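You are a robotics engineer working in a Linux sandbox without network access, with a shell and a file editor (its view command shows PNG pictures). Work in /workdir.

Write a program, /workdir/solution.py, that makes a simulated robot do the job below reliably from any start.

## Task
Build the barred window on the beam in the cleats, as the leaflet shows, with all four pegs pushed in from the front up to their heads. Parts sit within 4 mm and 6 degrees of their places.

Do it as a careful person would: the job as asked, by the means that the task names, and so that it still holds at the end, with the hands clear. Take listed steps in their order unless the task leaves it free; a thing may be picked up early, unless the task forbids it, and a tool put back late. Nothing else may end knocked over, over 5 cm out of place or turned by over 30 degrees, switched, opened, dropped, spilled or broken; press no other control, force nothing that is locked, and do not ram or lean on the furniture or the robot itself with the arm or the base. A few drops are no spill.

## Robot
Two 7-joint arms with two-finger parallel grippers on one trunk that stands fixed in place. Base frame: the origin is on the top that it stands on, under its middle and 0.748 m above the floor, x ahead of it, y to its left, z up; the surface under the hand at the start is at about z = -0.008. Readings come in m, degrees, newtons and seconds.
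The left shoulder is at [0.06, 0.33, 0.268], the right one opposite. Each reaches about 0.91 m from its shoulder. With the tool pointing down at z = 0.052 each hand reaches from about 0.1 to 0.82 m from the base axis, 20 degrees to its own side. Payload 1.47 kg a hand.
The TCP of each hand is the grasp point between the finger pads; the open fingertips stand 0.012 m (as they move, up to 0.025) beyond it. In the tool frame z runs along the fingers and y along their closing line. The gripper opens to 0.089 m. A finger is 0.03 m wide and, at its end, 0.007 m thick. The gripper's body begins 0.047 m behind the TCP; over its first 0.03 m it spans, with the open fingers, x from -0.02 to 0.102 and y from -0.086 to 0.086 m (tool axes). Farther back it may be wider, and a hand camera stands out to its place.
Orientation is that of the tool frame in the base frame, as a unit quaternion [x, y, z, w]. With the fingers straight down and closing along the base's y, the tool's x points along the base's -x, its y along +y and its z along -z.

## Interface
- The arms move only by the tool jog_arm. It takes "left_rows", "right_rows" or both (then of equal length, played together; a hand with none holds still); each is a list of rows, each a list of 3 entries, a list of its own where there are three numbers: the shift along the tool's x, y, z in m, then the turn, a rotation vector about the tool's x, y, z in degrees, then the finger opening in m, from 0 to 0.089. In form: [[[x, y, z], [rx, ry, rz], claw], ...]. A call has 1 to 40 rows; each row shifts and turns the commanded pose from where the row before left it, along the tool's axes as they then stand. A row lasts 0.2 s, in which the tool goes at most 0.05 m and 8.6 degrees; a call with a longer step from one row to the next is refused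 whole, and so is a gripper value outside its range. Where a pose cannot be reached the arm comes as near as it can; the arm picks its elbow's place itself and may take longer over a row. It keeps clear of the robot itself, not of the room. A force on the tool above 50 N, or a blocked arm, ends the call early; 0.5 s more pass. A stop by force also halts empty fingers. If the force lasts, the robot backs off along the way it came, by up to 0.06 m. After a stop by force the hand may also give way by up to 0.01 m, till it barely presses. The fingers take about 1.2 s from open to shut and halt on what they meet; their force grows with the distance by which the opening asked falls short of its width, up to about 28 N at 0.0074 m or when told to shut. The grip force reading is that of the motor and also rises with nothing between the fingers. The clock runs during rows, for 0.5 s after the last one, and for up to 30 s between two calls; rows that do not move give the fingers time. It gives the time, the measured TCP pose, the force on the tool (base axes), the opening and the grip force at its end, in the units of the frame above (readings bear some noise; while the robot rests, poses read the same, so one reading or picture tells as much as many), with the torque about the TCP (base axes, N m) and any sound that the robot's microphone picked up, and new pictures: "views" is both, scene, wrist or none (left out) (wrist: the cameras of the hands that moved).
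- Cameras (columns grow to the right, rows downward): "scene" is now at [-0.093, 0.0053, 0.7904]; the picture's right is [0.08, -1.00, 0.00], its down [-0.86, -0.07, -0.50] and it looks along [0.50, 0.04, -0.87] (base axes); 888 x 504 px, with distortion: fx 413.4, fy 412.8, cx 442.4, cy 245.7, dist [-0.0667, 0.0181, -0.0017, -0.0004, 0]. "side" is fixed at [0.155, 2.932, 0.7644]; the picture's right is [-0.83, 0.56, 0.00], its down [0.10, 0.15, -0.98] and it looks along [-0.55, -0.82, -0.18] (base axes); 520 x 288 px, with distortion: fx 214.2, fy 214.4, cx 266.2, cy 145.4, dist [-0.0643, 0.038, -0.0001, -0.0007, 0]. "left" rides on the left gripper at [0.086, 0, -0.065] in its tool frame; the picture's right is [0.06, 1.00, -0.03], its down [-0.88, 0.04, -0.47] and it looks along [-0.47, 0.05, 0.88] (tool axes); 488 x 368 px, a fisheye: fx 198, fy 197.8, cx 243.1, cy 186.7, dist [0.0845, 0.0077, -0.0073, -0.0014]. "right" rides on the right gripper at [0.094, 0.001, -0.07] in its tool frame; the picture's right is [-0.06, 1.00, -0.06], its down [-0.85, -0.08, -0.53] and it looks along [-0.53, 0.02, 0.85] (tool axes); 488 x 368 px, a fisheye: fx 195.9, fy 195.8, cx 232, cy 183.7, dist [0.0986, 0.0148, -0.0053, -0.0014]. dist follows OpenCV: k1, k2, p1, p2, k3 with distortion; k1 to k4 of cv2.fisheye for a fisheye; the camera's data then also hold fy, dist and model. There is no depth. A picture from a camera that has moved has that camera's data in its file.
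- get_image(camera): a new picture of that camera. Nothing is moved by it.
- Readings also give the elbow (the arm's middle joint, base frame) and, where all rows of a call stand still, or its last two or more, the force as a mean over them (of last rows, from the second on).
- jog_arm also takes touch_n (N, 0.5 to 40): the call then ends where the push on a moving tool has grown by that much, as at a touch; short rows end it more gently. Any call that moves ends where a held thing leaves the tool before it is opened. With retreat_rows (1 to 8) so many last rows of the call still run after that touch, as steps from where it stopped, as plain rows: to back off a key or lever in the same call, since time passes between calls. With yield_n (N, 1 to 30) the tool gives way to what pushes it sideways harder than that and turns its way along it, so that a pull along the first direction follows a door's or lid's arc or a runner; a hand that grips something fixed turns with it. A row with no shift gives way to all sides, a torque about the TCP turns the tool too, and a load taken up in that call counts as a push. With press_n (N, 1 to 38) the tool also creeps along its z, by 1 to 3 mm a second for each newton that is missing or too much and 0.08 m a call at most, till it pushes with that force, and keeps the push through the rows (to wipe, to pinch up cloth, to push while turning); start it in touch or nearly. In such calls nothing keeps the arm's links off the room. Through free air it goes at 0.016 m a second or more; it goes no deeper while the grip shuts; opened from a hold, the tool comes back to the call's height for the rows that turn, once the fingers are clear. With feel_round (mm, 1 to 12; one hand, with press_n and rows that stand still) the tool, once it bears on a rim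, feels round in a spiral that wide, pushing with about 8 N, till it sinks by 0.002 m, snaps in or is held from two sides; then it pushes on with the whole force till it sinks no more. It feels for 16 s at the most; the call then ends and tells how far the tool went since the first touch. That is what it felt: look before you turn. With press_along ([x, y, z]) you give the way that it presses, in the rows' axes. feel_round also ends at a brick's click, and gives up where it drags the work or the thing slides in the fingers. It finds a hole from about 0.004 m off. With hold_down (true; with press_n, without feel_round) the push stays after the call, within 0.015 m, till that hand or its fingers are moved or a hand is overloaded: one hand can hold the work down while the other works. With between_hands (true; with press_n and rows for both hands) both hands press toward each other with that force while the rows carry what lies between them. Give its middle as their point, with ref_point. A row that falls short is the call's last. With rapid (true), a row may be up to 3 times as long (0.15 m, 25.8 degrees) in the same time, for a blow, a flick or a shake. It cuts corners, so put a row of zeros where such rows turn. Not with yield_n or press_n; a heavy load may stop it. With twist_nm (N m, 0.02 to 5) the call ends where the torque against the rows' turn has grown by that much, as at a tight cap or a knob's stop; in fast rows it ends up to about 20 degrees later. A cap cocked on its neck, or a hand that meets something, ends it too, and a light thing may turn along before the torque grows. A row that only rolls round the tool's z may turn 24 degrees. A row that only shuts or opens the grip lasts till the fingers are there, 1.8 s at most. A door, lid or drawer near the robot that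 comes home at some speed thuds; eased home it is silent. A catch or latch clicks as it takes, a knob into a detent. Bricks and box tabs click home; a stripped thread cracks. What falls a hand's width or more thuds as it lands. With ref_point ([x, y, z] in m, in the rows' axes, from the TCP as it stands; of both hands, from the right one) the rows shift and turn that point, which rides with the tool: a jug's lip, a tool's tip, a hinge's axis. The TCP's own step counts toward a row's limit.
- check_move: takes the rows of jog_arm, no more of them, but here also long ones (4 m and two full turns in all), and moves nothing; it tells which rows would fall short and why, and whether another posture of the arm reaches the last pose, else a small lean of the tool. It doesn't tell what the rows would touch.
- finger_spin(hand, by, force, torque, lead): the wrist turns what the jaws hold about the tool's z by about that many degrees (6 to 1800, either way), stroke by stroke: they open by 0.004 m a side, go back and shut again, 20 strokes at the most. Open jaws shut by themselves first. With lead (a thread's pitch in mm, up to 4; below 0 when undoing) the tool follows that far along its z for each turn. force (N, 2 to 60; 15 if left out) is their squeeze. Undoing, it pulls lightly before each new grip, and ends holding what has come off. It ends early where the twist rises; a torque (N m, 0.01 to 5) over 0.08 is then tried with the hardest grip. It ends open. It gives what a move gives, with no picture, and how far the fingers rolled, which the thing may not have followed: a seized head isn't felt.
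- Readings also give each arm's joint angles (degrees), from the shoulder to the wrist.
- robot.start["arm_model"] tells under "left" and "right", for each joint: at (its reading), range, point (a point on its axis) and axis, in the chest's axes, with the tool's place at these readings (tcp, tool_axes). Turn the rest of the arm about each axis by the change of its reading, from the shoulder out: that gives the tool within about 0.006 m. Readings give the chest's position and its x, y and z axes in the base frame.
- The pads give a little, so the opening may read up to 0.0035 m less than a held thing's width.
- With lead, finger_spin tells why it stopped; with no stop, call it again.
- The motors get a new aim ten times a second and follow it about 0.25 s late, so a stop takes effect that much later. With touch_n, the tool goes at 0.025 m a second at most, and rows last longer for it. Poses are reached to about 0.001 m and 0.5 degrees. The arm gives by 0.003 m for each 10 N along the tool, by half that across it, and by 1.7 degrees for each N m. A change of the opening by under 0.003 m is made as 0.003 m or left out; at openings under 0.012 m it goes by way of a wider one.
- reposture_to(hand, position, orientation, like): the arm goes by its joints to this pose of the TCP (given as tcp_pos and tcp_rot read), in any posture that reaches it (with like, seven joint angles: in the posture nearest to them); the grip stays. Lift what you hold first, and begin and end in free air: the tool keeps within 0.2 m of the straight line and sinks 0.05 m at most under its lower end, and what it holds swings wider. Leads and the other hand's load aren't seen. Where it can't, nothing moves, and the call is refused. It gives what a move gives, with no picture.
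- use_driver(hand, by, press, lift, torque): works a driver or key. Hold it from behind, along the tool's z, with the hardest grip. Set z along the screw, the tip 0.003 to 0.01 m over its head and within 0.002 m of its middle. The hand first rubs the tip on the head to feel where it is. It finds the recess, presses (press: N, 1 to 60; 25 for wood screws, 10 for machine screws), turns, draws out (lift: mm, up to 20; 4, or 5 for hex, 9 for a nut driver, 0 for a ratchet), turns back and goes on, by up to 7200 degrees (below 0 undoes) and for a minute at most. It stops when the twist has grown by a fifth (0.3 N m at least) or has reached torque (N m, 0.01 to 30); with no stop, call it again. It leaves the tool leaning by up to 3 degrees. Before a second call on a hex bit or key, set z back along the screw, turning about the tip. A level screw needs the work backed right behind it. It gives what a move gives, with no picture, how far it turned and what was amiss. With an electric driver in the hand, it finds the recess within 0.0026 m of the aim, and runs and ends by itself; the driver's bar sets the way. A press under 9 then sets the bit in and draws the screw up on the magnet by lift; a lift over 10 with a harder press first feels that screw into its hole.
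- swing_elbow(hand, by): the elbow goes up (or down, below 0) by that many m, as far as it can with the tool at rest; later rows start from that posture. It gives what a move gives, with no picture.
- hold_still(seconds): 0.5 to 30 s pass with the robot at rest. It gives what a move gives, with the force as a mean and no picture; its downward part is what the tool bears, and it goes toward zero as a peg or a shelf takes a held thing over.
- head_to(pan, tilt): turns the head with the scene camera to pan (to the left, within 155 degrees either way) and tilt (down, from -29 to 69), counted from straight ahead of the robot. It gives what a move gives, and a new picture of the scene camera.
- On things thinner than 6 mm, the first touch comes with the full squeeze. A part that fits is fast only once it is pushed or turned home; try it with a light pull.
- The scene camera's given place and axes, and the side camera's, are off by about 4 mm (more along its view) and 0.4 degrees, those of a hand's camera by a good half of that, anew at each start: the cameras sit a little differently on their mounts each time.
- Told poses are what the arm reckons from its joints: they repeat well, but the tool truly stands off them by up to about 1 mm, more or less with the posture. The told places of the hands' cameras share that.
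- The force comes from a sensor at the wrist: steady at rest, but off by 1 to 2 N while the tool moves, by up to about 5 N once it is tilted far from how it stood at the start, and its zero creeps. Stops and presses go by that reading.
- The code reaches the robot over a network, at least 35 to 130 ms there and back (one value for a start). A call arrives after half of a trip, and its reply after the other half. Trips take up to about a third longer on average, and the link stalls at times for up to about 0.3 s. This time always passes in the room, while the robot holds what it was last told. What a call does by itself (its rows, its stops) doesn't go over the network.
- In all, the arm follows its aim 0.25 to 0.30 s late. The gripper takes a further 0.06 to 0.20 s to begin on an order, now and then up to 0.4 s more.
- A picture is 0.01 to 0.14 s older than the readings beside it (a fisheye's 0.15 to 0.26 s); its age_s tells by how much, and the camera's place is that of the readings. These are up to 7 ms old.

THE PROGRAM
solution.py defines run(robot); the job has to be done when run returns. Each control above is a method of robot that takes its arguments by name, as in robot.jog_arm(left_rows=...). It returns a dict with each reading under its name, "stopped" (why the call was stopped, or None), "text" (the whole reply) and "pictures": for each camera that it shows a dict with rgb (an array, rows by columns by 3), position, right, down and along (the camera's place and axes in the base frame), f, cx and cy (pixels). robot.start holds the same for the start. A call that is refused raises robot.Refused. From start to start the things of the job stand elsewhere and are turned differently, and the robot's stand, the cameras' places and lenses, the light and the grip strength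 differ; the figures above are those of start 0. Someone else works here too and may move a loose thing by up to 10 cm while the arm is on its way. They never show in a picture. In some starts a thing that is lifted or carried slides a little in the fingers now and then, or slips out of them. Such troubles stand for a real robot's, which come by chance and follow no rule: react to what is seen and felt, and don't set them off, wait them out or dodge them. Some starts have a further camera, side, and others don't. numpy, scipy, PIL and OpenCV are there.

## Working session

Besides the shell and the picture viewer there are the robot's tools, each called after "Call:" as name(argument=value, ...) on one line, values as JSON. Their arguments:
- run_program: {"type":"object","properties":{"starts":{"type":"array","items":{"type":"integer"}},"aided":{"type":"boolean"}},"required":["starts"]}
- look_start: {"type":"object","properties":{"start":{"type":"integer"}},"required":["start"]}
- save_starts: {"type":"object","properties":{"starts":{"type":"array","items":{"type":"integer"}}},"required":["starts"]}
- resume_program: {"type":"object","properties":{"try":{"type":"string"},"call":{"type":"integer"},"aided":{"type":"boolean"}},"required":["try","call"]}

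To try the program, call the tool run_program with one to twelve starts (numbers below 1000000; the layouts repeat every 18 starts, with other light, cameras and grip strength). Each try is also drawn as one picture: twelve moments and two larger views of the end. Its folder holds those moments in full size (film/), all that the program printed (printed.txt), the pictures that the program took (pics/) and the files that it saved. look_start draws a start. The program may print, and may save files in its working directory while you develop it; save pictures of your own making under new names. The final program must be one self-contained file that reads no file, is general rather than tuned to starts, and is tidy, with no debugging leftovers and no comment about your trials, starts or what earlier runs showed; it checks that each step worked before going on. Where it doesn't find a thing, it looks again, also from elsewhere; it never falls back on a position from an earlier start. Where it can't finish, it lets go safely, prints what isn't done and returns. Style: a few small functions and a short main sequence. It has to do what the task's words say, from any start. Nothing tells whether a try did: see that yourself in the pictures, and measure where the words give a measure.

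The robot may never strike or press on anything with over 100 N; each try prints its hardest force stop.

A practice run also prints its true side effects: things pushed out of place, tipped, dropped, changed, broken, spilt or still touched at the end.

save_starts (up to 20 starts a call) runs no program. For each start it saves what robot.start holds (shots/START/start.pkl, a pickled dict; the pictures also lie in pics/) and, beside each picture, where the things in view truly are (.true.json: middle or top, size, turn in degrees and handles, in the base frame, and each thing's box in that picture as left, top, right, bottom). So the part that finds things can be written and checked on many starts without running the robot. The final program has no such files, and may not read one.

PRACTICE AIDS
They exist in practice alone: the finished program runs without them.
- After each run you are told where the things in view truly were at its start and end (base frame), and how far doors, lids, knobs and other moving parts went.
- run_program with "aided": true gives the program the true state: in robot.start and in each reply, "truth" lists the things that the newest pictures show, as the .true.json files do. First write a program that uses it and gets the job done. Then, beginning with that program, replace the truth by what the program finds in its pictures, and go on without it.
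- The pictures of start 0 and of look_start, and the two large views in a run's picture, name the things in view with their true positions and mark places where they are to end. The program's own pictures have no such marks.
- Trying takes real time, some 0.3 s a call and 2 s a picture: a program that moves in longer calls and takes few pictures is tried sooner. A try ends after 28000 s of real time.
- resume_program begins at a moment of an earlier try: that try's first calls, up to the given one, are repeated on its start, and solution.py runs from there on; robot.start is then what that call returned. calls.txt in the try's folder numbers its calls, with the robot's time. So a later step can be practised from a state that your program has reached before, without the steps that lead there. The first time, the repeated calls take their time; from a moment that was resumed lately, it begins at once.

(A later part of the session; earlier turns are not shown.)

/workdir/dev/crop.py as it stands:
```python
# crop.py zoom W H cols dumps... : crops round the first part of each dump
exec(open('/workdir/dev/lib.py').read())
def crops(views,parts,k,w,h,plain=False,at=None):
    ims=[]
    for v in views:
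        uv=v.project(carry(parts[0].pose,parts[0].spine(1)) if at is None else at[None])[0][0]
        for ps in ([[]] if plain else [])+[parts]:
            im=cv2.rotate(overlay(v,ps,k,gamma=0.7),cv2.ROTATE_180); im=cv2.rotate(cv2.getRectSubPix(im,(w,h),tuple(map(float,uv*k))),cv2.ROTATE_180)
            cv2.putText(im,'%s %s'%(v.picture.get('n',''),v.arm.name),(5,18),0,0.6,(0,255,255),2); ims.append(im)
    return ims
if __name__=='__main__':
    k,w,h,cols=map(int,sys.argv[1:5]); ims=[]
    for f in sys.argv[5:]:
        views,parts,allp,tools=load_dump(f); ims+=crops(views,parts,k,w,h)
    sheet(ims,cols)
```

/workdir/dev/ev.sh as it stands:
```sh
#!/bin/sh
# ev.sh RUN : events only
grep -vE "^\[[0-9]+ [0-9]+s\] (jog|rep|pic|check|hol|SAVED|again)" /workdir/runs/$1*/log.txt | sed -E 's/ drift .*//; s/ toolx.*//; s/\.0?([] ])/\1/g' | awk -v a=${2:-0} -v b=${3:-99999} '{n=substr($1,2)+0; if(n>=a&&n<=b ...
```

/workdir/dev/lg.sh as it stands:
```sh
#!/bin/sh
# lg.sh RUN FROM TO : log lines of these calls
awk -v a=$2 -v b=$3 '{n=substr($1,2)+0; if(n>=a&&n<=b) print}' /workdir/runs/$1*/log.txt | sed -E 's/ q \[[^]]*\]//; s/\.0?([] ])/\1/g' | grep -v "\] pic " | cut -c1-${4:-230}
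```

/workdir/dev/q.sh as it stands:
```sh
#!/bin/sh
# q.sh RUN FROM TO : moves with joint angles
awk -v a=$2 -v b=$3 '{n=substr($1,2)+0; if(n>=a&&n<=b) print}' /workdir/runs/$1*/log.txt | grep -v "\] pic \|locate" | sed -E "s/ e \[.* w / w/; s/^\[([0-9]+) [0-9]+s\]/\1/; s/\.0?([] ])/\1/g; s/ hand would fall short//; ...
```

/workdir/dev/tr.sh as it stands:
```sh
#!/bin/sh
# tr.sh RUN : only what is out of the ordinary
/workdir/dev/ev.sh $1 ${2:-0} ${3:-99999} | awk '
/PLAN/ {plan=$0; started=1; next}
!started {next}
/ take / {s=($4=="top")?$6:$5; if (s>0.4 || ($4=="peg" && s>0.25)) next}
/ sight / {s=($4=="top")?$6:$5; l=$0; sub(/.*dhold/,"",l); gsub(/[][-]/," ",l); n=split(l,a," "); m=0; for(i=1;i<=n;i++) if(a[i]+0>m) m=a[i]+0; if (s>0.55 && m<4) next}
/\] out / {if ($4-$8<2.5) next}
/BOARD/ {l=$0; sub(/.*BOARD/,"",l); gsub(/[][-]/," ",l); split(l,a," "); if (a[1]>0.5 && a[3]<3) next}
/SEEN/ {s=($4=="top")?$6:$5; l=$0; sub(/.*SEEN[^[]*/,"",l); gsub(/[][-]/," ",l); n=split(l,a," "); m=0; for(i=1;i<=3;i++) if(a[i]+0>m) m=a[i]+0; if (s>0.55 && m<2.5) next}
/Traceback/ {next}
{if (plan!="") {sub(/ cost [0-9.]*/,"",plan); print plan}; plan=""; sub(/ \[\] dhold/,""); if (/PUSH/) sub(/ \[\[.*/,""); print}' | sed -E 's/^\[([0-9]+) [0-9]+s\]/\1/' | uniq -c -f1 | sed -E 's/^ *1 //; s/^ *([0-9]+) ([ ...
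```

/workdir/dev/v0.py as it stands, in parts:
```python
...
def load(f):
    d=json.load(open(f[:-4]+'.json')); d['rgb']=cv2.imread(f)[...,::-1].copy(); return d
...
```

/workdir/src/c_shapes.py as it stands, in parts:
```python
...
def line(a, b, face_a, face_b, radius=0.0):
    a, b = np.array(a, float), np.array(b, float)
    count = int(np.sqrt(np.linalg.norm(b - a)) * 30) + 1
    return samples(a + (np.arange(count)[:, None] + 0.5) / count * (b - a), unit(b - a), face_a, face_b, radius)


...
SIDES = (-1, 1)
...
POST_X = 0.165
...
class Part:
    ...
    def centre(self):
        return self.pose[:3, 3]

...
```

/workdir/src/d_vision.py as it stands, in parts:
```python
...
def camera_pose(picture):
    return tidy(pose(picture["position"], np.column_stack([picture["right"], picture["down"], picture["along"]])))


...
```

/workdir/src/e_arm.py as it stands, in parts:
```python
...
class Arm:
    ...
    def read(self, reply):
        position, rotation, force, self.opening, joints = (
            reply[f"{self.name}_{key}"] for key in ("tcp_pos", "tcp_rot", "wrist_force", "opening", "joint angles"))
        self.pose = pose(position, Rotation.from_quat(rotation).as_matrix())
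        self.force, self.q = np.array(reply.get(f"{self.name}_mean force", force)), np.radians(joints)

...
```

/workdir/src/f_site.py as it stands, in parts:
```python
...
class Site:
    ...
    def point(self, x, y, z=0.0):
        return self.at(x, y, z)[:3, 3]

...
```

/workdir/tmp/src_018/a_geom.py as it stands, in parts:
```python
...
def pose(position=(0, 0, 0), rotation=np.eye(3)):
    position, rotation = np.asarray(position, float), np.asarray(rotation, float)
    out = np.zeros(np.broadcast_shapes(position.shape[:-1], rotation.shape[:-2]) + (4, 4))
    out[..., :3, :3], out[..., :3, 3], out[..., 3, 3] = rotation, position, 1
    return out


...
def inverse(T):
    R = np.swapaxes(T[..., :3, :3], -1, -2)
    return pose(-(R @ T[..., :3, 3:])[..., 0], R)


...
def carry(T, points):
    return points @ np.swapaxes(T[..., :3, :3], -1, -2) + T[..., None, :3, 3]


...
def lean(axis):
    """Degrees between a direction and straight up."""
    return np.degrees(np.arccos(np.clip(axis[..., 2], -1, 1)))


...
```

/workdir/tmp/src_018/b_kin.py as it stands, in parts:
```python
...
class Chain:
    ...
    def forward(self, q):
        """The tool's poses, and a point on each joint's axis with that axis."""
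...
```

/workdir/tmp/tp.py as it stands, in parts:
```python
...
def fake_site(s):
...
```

```bash
cd /workdir && R=runs/021_start; OMP_NUM_THREADS=1 python dev/crop.py 2 330 430 4 ${R}36/v_0622.pkl ${R}36/v_0639.pkl ${R}38/v_0267.pkl ${R}40/v_0302.pkl ${R}43/v_0410.pkl ${R}45/v_0463.pkl
```

```text
(no output)
```

View /workdir/tmp/m.png

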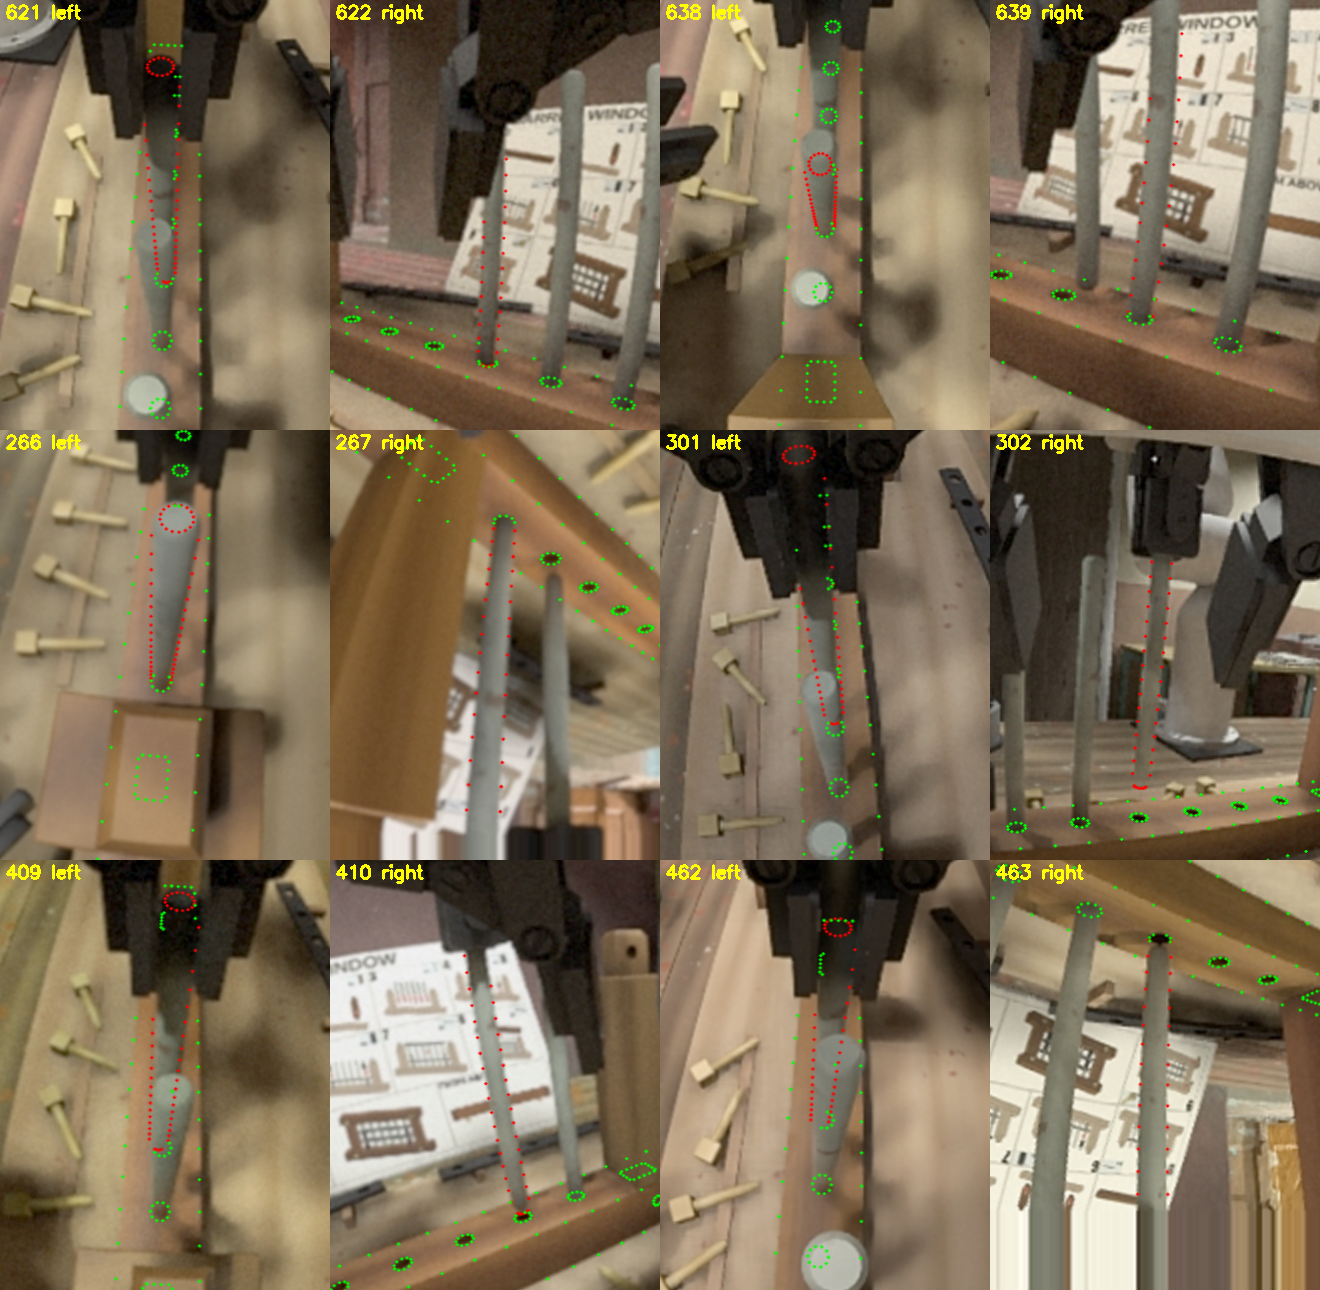

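```bash
cd /workdir && cat > dev/f.sh <<'E'
#!/bin/sh
# f.sh RUN FROM TO : short move log
/workdir/dev/lg.sh $1 $2 $3 | sed -E "s/\{'touch_n': ([0-9]+)\}/T\1/; s/ e \[[^]]*\] \[[^]]*\]//; s/ M \[[^]]*\]//; s/^\[([0-9]+) [0-9]+s\]/\1/; s/ stopped in row.*TOUCH/ TOUCH/; s/jog //" | cut -c1-${4:-120}
E
chmod +x dev/f.sh; dev/f.sh 021_start45 449 482 | grep -v " right "; R=runs/021_start; OMP_NUM_THREADS=1 python dev/crop.py 2 330 430 4 ${R}45/v_0474.pkl ${R}45/v_0477.pkl
```

```text
449 left 4 p [-382.9 -0.7 261.5] t0 F [1.6 -0.2 0.4] w 24.8
450 take bar 0.56 [0.2 0.8 -0.1] 0.4
451 left 1 p [-384 -0.1 261.6] t0 F [1.4 -0.2 0.3] w 24.8
452 left 23 T6 p [-383.2 -0.5 171.5] t0 F [1.4 -0.1 0.7] w 24.8
453 left 1 p [-383.2 -0.5 171.5] t0 F [1.4 -0.2 0.8] w 11.6
454 left 8 p [-383.6 -0.4 261.1] t0 F [1.4 -0.2 -1.4] w 11.6
456 left 23 p [-21.6 -1 237.8] t0 F [1.3 -0 -1.1] w 11.6
460 sight bar 0.8 [] dhold [0.7 0.6 0.7] [0.3 -0.2 -0] drift [[0 0 0]]
461 left 3 p [-22.7 -0.2 214.8] t0 F [1.4 0.2 -1] w 11.6
463 sight bar 0.69 [] dhold [-0.7 -0.2 31.8] [-0.8 0.8 0] drift [[0 0 0]]
467 left 8 p [-21.6 -0.5 270.8] t1 F [1.6 -0.1 -1.3] w 11.6
474 sight bar 0.7 [] dhold [2.3 0.6 -32] [0.6 -0.9 -0] drift [[0 0 0]]
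481 left 5 p [-24.3 0.5 239.4] t0 F [1.6 -0.2 -1.2] w 11.6Traceback (most recent call last):
  File "/workdir/dev/crop.py", line 14, in <module>
    views,parts,allp,tools=load_dump(f); ims+=crops(views,parts,k,w,h)
                           ~~~~~~~~~^^^
  File "<string>", line 31, in load_dump
FileNotFoundError: [Errno 2] No such file or directory: 'runs/021_start45/v_0477.pkl'
```

View /workdir/tmp/m.png

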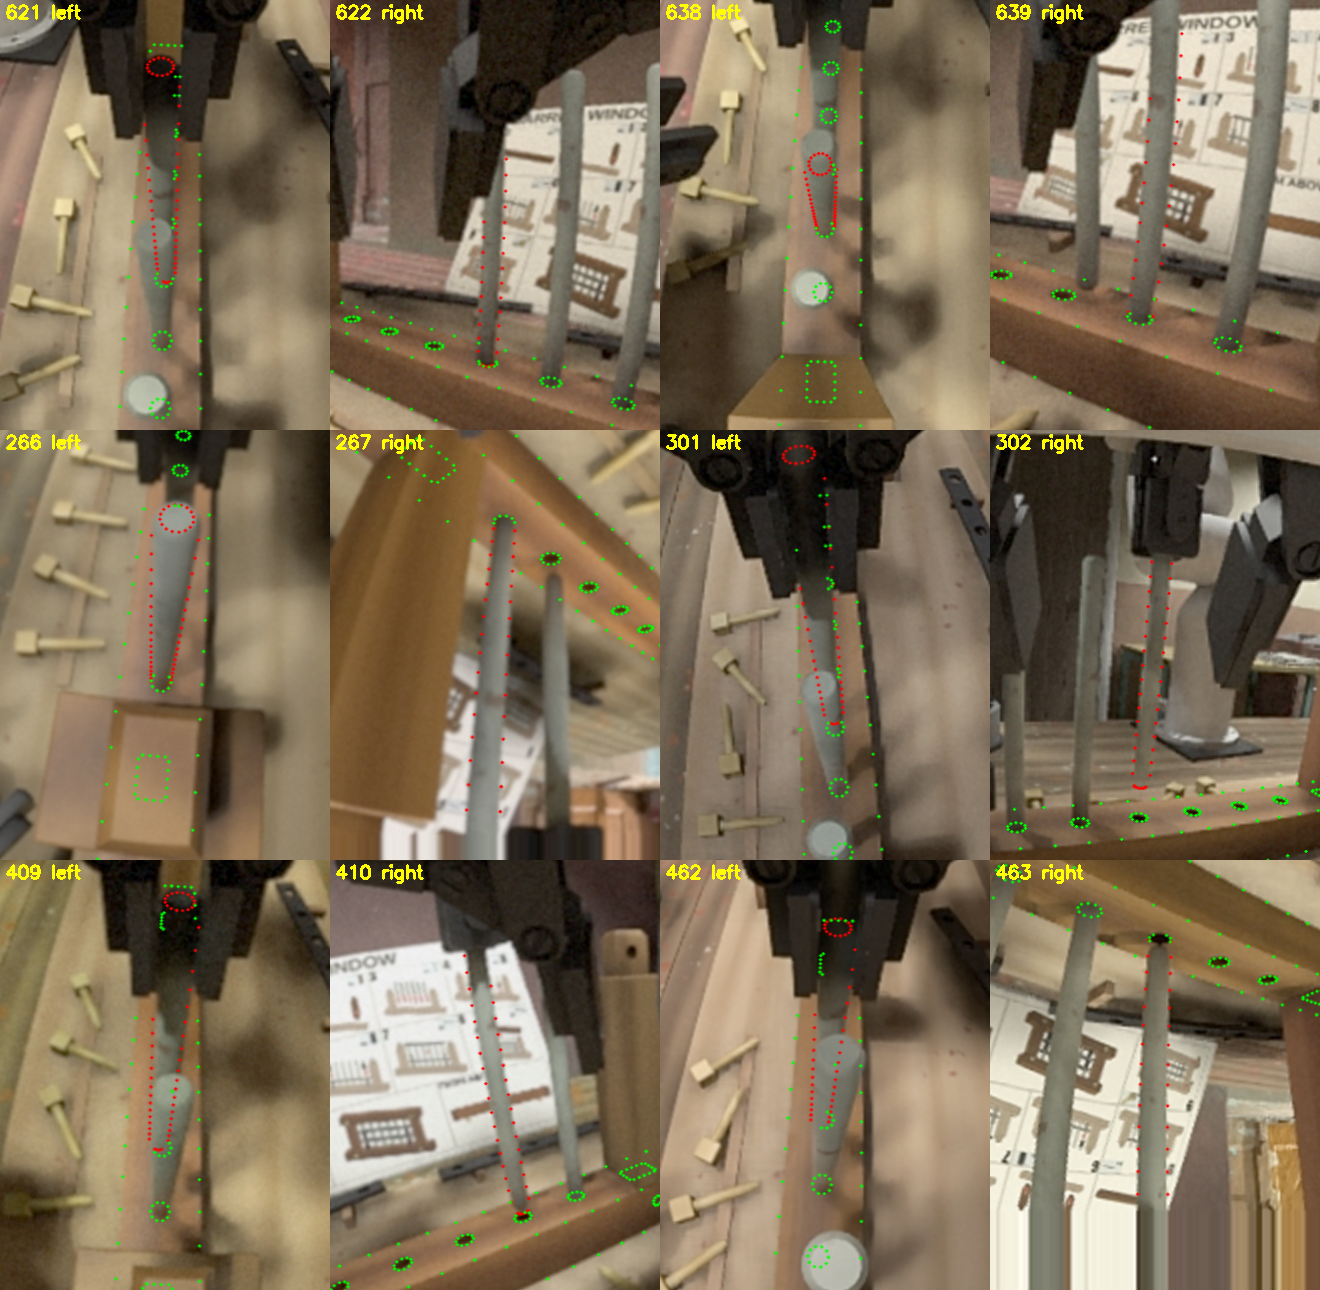

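```bash
cd /workdir && for s in 46 43 42; do echo == $s; dev/tr.sh 021_start$s | cut -c1-150 | awk '!(/no room|can be gripped/ && c++>2)' | head -42; done
```

```text
== 46
123 PLAN post right from [.465 .131 .013] to [.163 0 .114] tilts 15 75
143 sight post .52 [-1 .8 -1.6] [.4 .4 0]
146 sight post .49 [-31.4 -.5 -7.3] [0 33.2 -.7]
146 TROUBLE the post can't be brought to its place as it is held
11x 147 TROUBLE there is no room to set a post down
== 43
113 PLAN post right from [.452 -.124 .012] to [.16 -0 .112] tilts 11 90
149 out 28 of 29 goal 0 15
183 PLAN top beam right from [.005 .096 .019] to [.505 -.056 .011] tilts 0 0
196 TROUBLE the arm was stopped on its way
209 locate top beam .63 [.004 .002 1 .004 .095 .019]
218 locate top beam .71 [.003 .002 1 .004 .095 .019]
242 PLAN bar left from [-.303 -.001 .098] to [.104 -0 .112] tilts 1 0
262 TROUBLE there is no place for the hand
268 PLAN bar left from [-.002 .076 .119] to [.104 -0 .112] tilts 0 0
286 TROUBLE there is no place for the hand
292 PLAN bar left from [.099 .08 .119] to [.104 -0 .112] tilts 0 0
296 TROUBLE there is no free way
296 PLAN bar left from [.099 .08 .119] to [.104 -0 .112] tilts 0 0
302 TROUBLE the arm was stopped on its way
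302 PLAN bar left from [.099 .08 .119] to [.104 -0 .112] tilts 0 0
309 take bar .08 [-1.3 -.4 0] .0
309 TROUBLE a bar is no longer where it was
318 SEEN bar .37 [1.8 2.1 2.3] [.6 .9 0]
335 locate bar .68 [.978 -.208 .008 -.008 .103 .007]
347 locate bar .7 [.976 -.219 .001 -.008 .103 .006]
386 PLAN bar left from [-.305 .062 .098] to [.063 -0 .112] tilts 0 0
410 sight bar .78 [.4 .6 24.9] [-.7 -.5 .1]
480 PLAN bar left from [-.372 -.001 .098] to [-.021 -0 .112] tilts 1 0
496 TROUBLE the arm was stopped on its way
511 locate bar .76 [.985 -.011 -.174 -.127 .04 .025]
528 locate bar .81 [.985 -.009 -.17 -.121 .035 .022]
528 PLAN bar left from [-.372 .062 .096] to [-.021 -0 .112] tilts 0 0
553 sight bar .74 [42 .7 41.7] [.2 .1 .2]
563 sight bar .52 [12.8 .7 145.9] [-.3 -8 -.2]
574 sight bar .53 [-17.4 .6 -12.9] [.7 -11.5 .2]
576 TROUBLE there is no place for the hand
582 PLAN bar left from [-.067 .088 .082] to [-.021 -0 .112] tilts 0 0
594 take bar .06 [.8 -1.3 -0] .0
594 TROUBLE a bar is no longer where it was
600 SEEN bar .26 [.8 -.4 15.5] [-.5 1 -0]
617 locate bar .48 [-1 .006 0 .131 .252 -.001]
626 locate bar .4 [-1 .005 -.003 .131 .254 -.002]
626 locate bar .41 [1 -.004 .001 -.064 .254 -.003]
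635 locate bar .37 [-1 .005 .003 -.105 .254 -0]
674 locate bar .38 [1 -.005 -.005 -.11 .254 -.003]
691 locate bar .37 [1 -.005 -.009 -.109 .255 -.003]
691 locate bar .59 [-.828 -.523 -.201 -.45 -.367 .022]
== 42
90 PLAN post left from [.282 .001 .102] to [-.161 0 .112] tilts 0 0
12x 140 TROUBLE no post can be gripped
```

```bash
cd /workdir && dev/f.sh 021_start43 192 196 260;  dev/f.sh 021_start43 492 496 260; dev/q.sh 021_start43 250 262 200; R=runs/021_start; OMP_NUM_THREADS=1 python dev/crop.py 2 500 430 2 ${R}46/v_0143.pkl ${R}46/v_0146.pkl
```

```text
192 take top beam 0.67 [-0 -1.3 0] 0.2
193 right 1 p [5.5 95.6 91.1] t0 F [-0.1 -0.2 0.3] w 61.9
194 right 16 T6 p [5.8 96.3 31.3] t0 F [-0.1 -0 0.4] w 61.5
195 right 1 p [5.7 95.9 31.4] t0 F [0.4 0.1 0] w 48.3
196 right 6 p [5.7 96.7 91.9] t1 F [-0.2 -0.1 0.3] w 27.2 stopped in row 6 (right hand): the held thing left the tool; the commanded pose is now the measured one
196 TROUBLE the arm was stopped on its way
492 left 1 p [-373.4 -0 164.9] t0 F [-0.3 0.4 -0] w 11.6
493 left 8 p [-373.4 0.1 254.3] t0 F [-0.2 0.4 -1.7] w 11.6
495 left 6 p [-373.6 -0.1 491.8] t0 F [-0.3 0.3 -1.7] w 11.6
496 rep left 0 p [-146.9 4.6 504.9] t1 F [8.2 -6.8 -4.3] w 0 stopped (left hand): the held thing left the tool; the commanded pose is now the measured one ['heard: thud'
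496 TROUBLE the arm was stopped on its way
250 jog left 6 p [-535.6 130.4 324.4] t0 w24.1 q [-2 -10 -2 111 0 79 -21]
251 rep left 0 p [-304.5 -1 324.1] t1 w24.1 q [34 -30 -1 128 1 82 72]
253 jog left 4 p [-305 -0.2 256.6] t1 w24.1 q [33 -29 0 138 1 71 71]
254 take bar 0.46 [-1.5 1.2 -0.1] 3.3
255 jog left 1 p [-305.5 -1.4 256.5] t2 w24.1 q [34 -29 -1 138 1 71 68]
256 jog left 23 {'touch_n': 6} p [-305.1 -1.2 166.3] t2 w24.1 q [33 -24 0 150 2 55 68]
257 jog left 1 p [-305.1 -1.2 166.4] t2 w11.6 q [33 -24 0 150 2 55 68]
258 jog left 8 p [-305.9 -2.2 256.8] t2 w11.2 q [34 -29 -1 138 1 71 69]
260 jog left 20 p [104.4 -0 232.2] t0 w11.2 q [56 35 20 69 -12 78 159]
261 check right ["right: row 2 (row 2: meet the robot's body; short by 0.003 m and 0 degrees; another posture)"]
262 check right ["right: row 2, 15 (row 2: meet the robot's body; short by 0.003 m and 0 degrees; another posture)"]
262 TROUBLE there is no place for the hand
```

View /workdir/tmp/m.png

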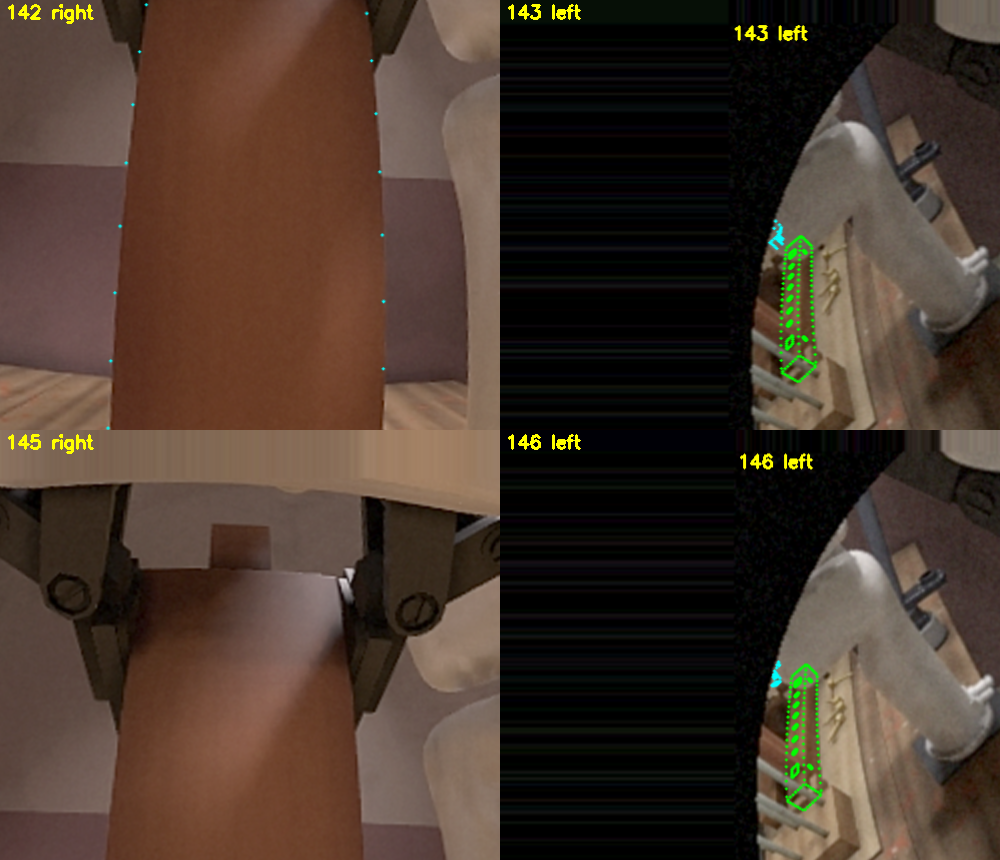

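```bash
cd /workdir && cat tmp/fake.py; sed -n 1,25p tmp/tp.py; cat dev/truth.py | head -50; grep -h "REFUSED" runs/02[2-4]*/log.txt | cut -c1-200 | head
```

```text
# a kinematic stand-in for the robot: arms jump to their goals
exec(open('/workdir/tmp/tp.py').read().split("if __name__")[0])
def _travel(site,arm,goal,q,*a): arm.aim=arm.pose=goal; arm.q=q
travel=_travel
exec(open('/workdir/dev/lib.py').read())
log=lambda *a:None
def fake_site(s):
    site=Site(types.SimpleNamespace(start=pickle.load(open(f'/workdir/shots/{s}/start.pkl','rb'))))
    W,sc,a=TR.window(s); site.beam=Part('beam',W,sc); site.keep_out=NO_BOXES
    for k,ts in TR.things(s).items():
        for t in ts:
            if 'bottom' in t['name']: continue
            kind={'beam':'top beam'}.get(k,k)
            if kind not in KIT: continue
            R=turn(Z,t['yaw'])
            if t['tilt']>30:
                h=t['foot_top_z'][1]-t['foot_top_z'][0]
                opts=[turn(Z,t['yaw'])@turn(X,t['tilt']),turn(Z,t['yaw'])@turn(Y,t['tilt'])]
                R=min(opts,key=lambda R:abs(np.ptp(carry(R,CORNERS*np.array(t['size'])/2)[:,2])-h))
            p=Part(kind,pose(t['centre'])@R,sc)
            if kind=='peg': p.pose=p.pose@shift(y=-0.024*sc)
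            site.loose.append(p)
    return site
if __name__=='__main__':
  for s in map(int,sys.argv[1:]):
    site=fake_site(s); sc=site.beam.scale; out='%d:'%s; t=time.time()
    fmt=lambda p:'--' if not p else '%s%.1f(%.0f,%.0f%s)'%(p.arm.name[0],p.cost,lean(-(p.part.pose@p.take)[:3,2]),lean(-(p.place.seat@p.give)[:3,2]),',%.0f'%(p.release*1000) if p.release else '')
    steps=[('post',x,0,0.115,.03,0) for x in (-POST_X,POST_X)]+[('bar',x,0,0.115,0.02,0) for x in BAR_X[::-1]]
    for z in (0,0.05): steps+=[('collar',x,0,0.062+z,0.171-z,0.14-z) for x in BAR_X[[0,5]]]+[('strap',0,0,0.087+z,0.127-z,0.09-z)]
import json,numpy as np
from scipy.optimize import least_squares
def things(s):
    seen={}
    for ss in (s%18,s%18+18):
      for c in ('scene','left','right','side'):
        d=json.load(open(f'/workdir/shots/{ss}/pics/000_{c}.true.json'))
        for t in d['things']:
            if not any(k[0]==t['name'] and np.linalg.norm(np.subtract(k[1],t['centre']))<0.006 for k in seen): seen[(t['name'],tuple(t['centre']))]=t
    out={}
    for k in sorted(seen): out.setdefault(k[0].split()[-1],[]).append(seen[k])
    return out
def window(s):
    T=things(s); sc=T['beam'][0]['size'][0]/0.41; B=np.array([t['centre'][:2] for t in T['bar']])
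    N=np.array([(x,y) for x in (-0.316,-0.386) for y in (-0.065,0,0.065)])*sc
    def f(p):
        c,s_=np.cos(p[2]),np.sin(p[2]); P=N@np.array([[c,s_],[-s_,c]])+p[:2]
        d=B[:,None]-P; return d[np.arange(len(B)),np.linalg.norm(d,axis=2).argmin(1)].ravel()
    a=np.radians(T['beam'][0]['yaw']-180); c0=B.mean(0)+0.351*sc*np.array([np.cos(a),np.sin(a)])
    p=least_squares(f,[*c0,a]).x; c,s_=np.cos(p[2]),np.sin(p[2])
    W=np.eye(4); W[:2,:2]=[[c,-s_],[s_,c]]; W[:2,3]=p[:2]; W[2,3]=np.mean([T['beam'][0]['foot_top_z'][0],T['beam'][0]['centre'][2]-0.02*sc,T['beam'][0]['foot_top_z'][1]-0.04*sc])
    return W,sc,np.degrees(p[2])
if __name__=='__main__':
  for s in range(18):
    W,sc,a=window(s); T=things(s); print(s,'W',W[:3,3].round(3),'yaw %.0f'%(a+90),'s %.3f'%sc)
    for k in ('post','collar','strap','beam'):
        print('  ',k,end=' ')
        for t in T[k]:
            p=(np.linalg.inv(W)@[*t['centre'],1])[:3]/sc*1000; print('(%d %d %d%s%s)'%(*p.round(),'' if k=='collar' else ' y%d'%((t['yaw']-a+90)%180-90),' t%d'%t['tilt'] if t['tilt'] else ''),end='')
    print()
```

```bash
cd /workdir && for s in 36 37 38 39 40 41 42 43 44 45 46 47; do echo -n "$s: lifts $(grep -c ' take ' runs/021_start$s/log.txt) drops $(grep -c 'left the tool' runs/021_start$s/log.txt) | "; done; echo; cat > tmp/a7.py <<'E'
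exec(open('/workdir/tmp/tp.py').read().split("if __name__")[0])
for s in range(18):
    site=fake_site(s); S=np.array([a.chain.shoulder for a in site.arms])
    d=lambda p:int(1000*np.linalg.norm((p-S)[:,:2],axis=1).min())
    print(s,(site.beam.centre[:2]*1000).round().astype(int),'yaw',round(np.degrees(np.arctan2(site.beam.pose[1,1],site.beam.pose[0,1]))),'peghover',[d(site.point(k*POST_X,-0.09)) for k in SIDES],'posts',[(d(p.centre),int(lean(p.pose[:3,2]))) for p in site.loose if p.kind=='post'],'bars',min(d(p.centre) for p in site.loose if p.kind=='bar'),'col',min(d(p.centre) for p in site.loose if p.kind=='collar'),len(site.loose))
E
OMP_NUM_THREADS=1 python tmp/a7.py; ls runs/*/state_*.pkl | awk -F/ '!s[$2]++{printf "%s ", $2"/"substr($3,7,4)}'
```

```text
36: lifts 9 drops 0 | 37: lifts 2 drops 0 | 38: lifts 14 drops 2 | 39: lifts 20 drops 0 | 40: lifts 29 drops 0 | 41: lifts 16 drops 0 | 42: lifts 1 drops 0 | 43: lifts 16 drops 2 | 44: lifts 30 drops 0 | 45: lifts 24 drops 0 | 46: lifts 2 drops 0 | 47: lifts 1 drops 0 | 
0 [299  58] yaw 8 peghover [189, 285] posts [(351, 89), (406, 0)] bars 140 col 186 16
1 [277 165] yaw 1 peghover [128, 350] posts [(290, 89), (456, 89)] bars 203 col 147 16
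2 [ 360 -163] yaw 14 peghover [345, 257] posts [(426, 86), (574, 85)] bars 223 col 184 16
3 [322  66] yaw 11 peghover [193, 306] posts [(430, 89), (456, 89)] bars 143 col 241 16
4 [313 109] yaw -8 peghover [199, 332] posts [(360, 0), (348, 89)] bars 247 col 122 16
5 [ 352 -161] yaw 14 peghover [344, 247] posts [(615, 89), (561, 92)] bars 206 col 183 16
6 [321 111] yaw -33 peghover [278, 320] posts [(232, 0), (194, 89)] bars 383 col 170 16
7 [ 301 -157] yaw -6 peghover [361, 139] posts [(270, 89), (436, 92)] bars 242 col 158 16
8 [333 210] yaw -1 peghover [194, 333] posts [(316, 0), (358, 113)] bars 290 col 200 16
9 [ 348 -240] yaw 13 peghover [281, 254] posts [(536, 0), (586, 0)] bars 250 col 264 16
10 [319 -49] yaw -10 peghover [284, 196] posts [(275, 0), (365, 92)] bars 256 col 150 16
11 [ 356 -260] yaw 12 peghover [275, 265] posts [(490, 0), (680, 89)] bars 275 col 201 16
12 [325  40] yaw 12 peghover [209, 288] posts [(386, 0), (502, 89)] bars 139 col 108 16
13 [339  57] yaw -6 peghover [236, 299] posts [(348, 0), (359, 0)] bars 250 col 168 16
14 [291 100] yaw 7 peghover [155, 315] posts [(325, 71), (373, 89)] bars 143 col 179 16
15 [346  45] yaw -10 peghover [256, 293] posts [(280, 89), (373, 0)] bars 275 col 132 16
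16 [ 334 -320] yaw 13 peghover [212, 279] posts [(515, 0), (584, 0)] bars 323 col 118 16
17 [323 242] yaw -4 peghover [203, 288] posts [(215, 89), (384, 89)] bars 308 col 103 17
011_start12/0057 011_start13/0065 011_start2/0063 012_start12/0070 012_start2/0082 012_start31/0088 012_start9/0075 013_start2/0075 013_start30/0070 013_start31/0084 013_start9/0078 014_start2/0075 014_start30/0070 014_start31/0084 017_start31/0657 019_start31/0869 020_start31/0683 021_start36/0067 021_start37/0077 021_start38/0066 021_start39/0073 021_start40/0081 021_start41/0078 021_start42/0090 021_start43/0072 021_start44/0075 021_start45/0066 021_start46/0077 021_start47/0063 022_start0/0069 022_start1/0078 
```

```bash
cd /workdir && grep -h "PLAN peg" runs/*/log.txt | sed -E 's/.*peg (left|right).* tilts ([0-9]+ [0-9]+).*/\2/' | sort | uniq -c | tr '\n' ';'; echo; dev/tr.sh 021_start45 | tail -22 | cut -c1-150; python - <<'E'
import json
d=json.load(open('/workdir/shots/1/pics/000_scene.true.json')); print(d.keys()); print([t for t in d['things'] if 'peg' in t['name']][:1])
E
```

```text
      2 0 0;      2 13 14;     16 14 14;      2 15 14;      2 16 14;      1 16 20;      6 19 20;      4 2 0;      7 20 20;      3 21 20;      1 22 20;      1 23 20;      1 25 25;      6 30 25;      1 49 50;      1 51 50;      1 61 14;     11 64 25;
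302 PLAN bar left from [-.095 .089 .097] to [.064 0 .115] tilts 15 15
339 SEEN bar .81 [-.6 1.1 15.2] [.9 .7 -0]
339 PUSH right 0
370 PLAN bar left from [-.313 -.065 .101] to [.021 0 .115] tilts 0 0
407 SEEN bar .77 [-.1 -.2 17.8] [.1 .1 0]
407 PUSH right 0
438 PLAN bar left from [-.382 -.001 .1] to [-.021 0 .115] tilts 0 0
463 sight bar .69 [-.7 -.2 31.8] [-.8 .8 0]
474 sight bar .7 [2.3 .6 -32] [.6 -.9 -0]
756 PLAN collar right from [.132 -.051 .02] to [.107 0 .112] tilts 60 60
792 out 120.2 of 121 goal 0 15
924 PLAN peg left from [-.066 -.103 .006] to [-.165 -.033 .024] tilts 14 14
969 SEEN peg .61 [.2 -28.9 -.3] [.6 .8 -.1]
969 PUSH left 1.3
1009 PLAN peg right from [.099 -.104 .006] to [.165 -.033 .024] tilts 19 20
1063 SEEN peg .77 [-.3 -19.3 1] [-.1 .4 -.4]
1063 PUSH right 1.2
1108 PLAN peg right from [.043 -.097 .005] to [-.165 -.033 .206] tilts 13 14
1134 sight peg .68 [2.7 .8 -5.2] [-.3 .1 -0]
1167 SEEN peg .6 [0 -19.5 -1.4] [2.5 -.1 .2]
1167 PUSH right .4
12x 1210 TROUBLE no peg can be gripped
dict_keys(['time_s', 'things'])
[{'name': 'bamboo peg', 'centre': [0.201, 0.255, 0.012], 'size': [0.015, 0.062, 0.015], 'yaw': -102.0, 'tilt': 0, 'foot_top_z': [0.004, 0.02], 'box': [345, 264, 361, 289]}]
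```

View /workdir/shots/1/pics/000_scene.png

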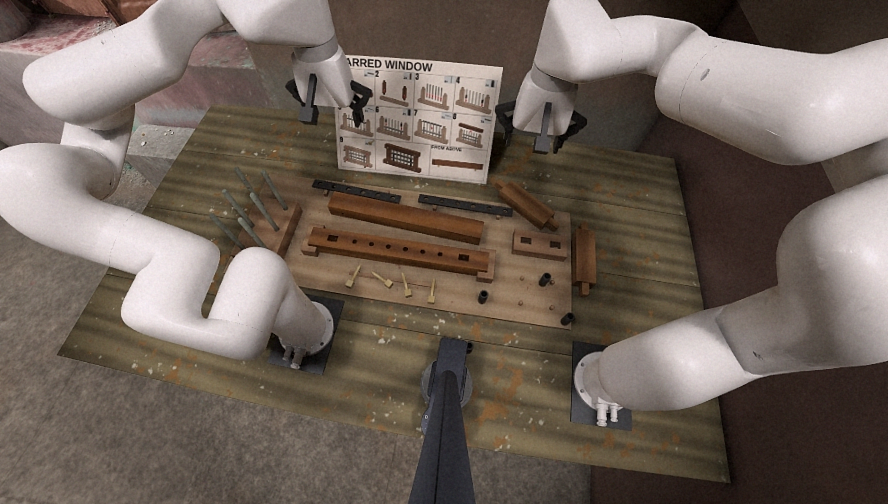

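```bash
cd /workdir && cat > tmp/ov.py <<'E'
exec(open('/workdir/tmp/tp.py').read().split("if __name")[0])
ims=[]
for s in (1,7):
    site=fake_site(s); pic=site.arms[0].robot.start['pictures']['scene']; E=camera_pose(pic); k=1.5
    im=cv2.resize(pic['rgb'][...,::-1].copy(),None,fx=k,fy=k)
    K=np.array([[pic['f'],0,pic['cx']],[0,pic['fy'],pic['cy']],[0,0,1]])
    def pr(p):
        l=carry(inverse(E),np.array([p])); return tuple((cv2.projectPoints(l,np.zeros(3),np.zeros(3),K,np.array(pic['dist']))[0][0,0]*k).astype(int).tolist()),l[0,2]
    for a in site.arms:
        T,p,ax=[x[0] for x in a.chain.forward(a.q[None])]
        if s==1: print(a.name,np.degrees(a.q).round(),ax[:2].round(2).tolist())
        if hasattr(a,'beads'):
            for b in a.beads(a.q[None])[0]:
                u,z=pr(b[:3]); cv2.circle(im,u,int(k*pic['f']*b[3]/z),(255,0,0),1,cv2.LINE_AA)
        for i in range(6): cv2.line(im,pr(p[i])[0],pr(p[i+1])[0],(0,255,0),1,cv2.LINE_AA)
        for j in (1,3,5):
            for t in (-.1,-.05,0,.05,.1): cv2.circle(im,pr(p[j]+t*ax[j])[0],3,(0,0,255) if t>0 else (0,255,255) if t<0 else (0,255,0),-1)
    ims.append(im[:660])
cv2.imwrite('tmp/m.png',np.vstack(ims))
E
OMP_NUM_THREADS=1 python tmp/ov.py
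```

```text
left [  88.  -56.  -58.  124.  -44.   92. -136.] [[0.0, 0.0, -1.0], [1.0, 0.04, 0.0]]
right [  27.   -3.    4.  115.    0.   68. -149.] [[0.0, 0.0, 1.0], [-0.45, 0.89, 0.0]]
```

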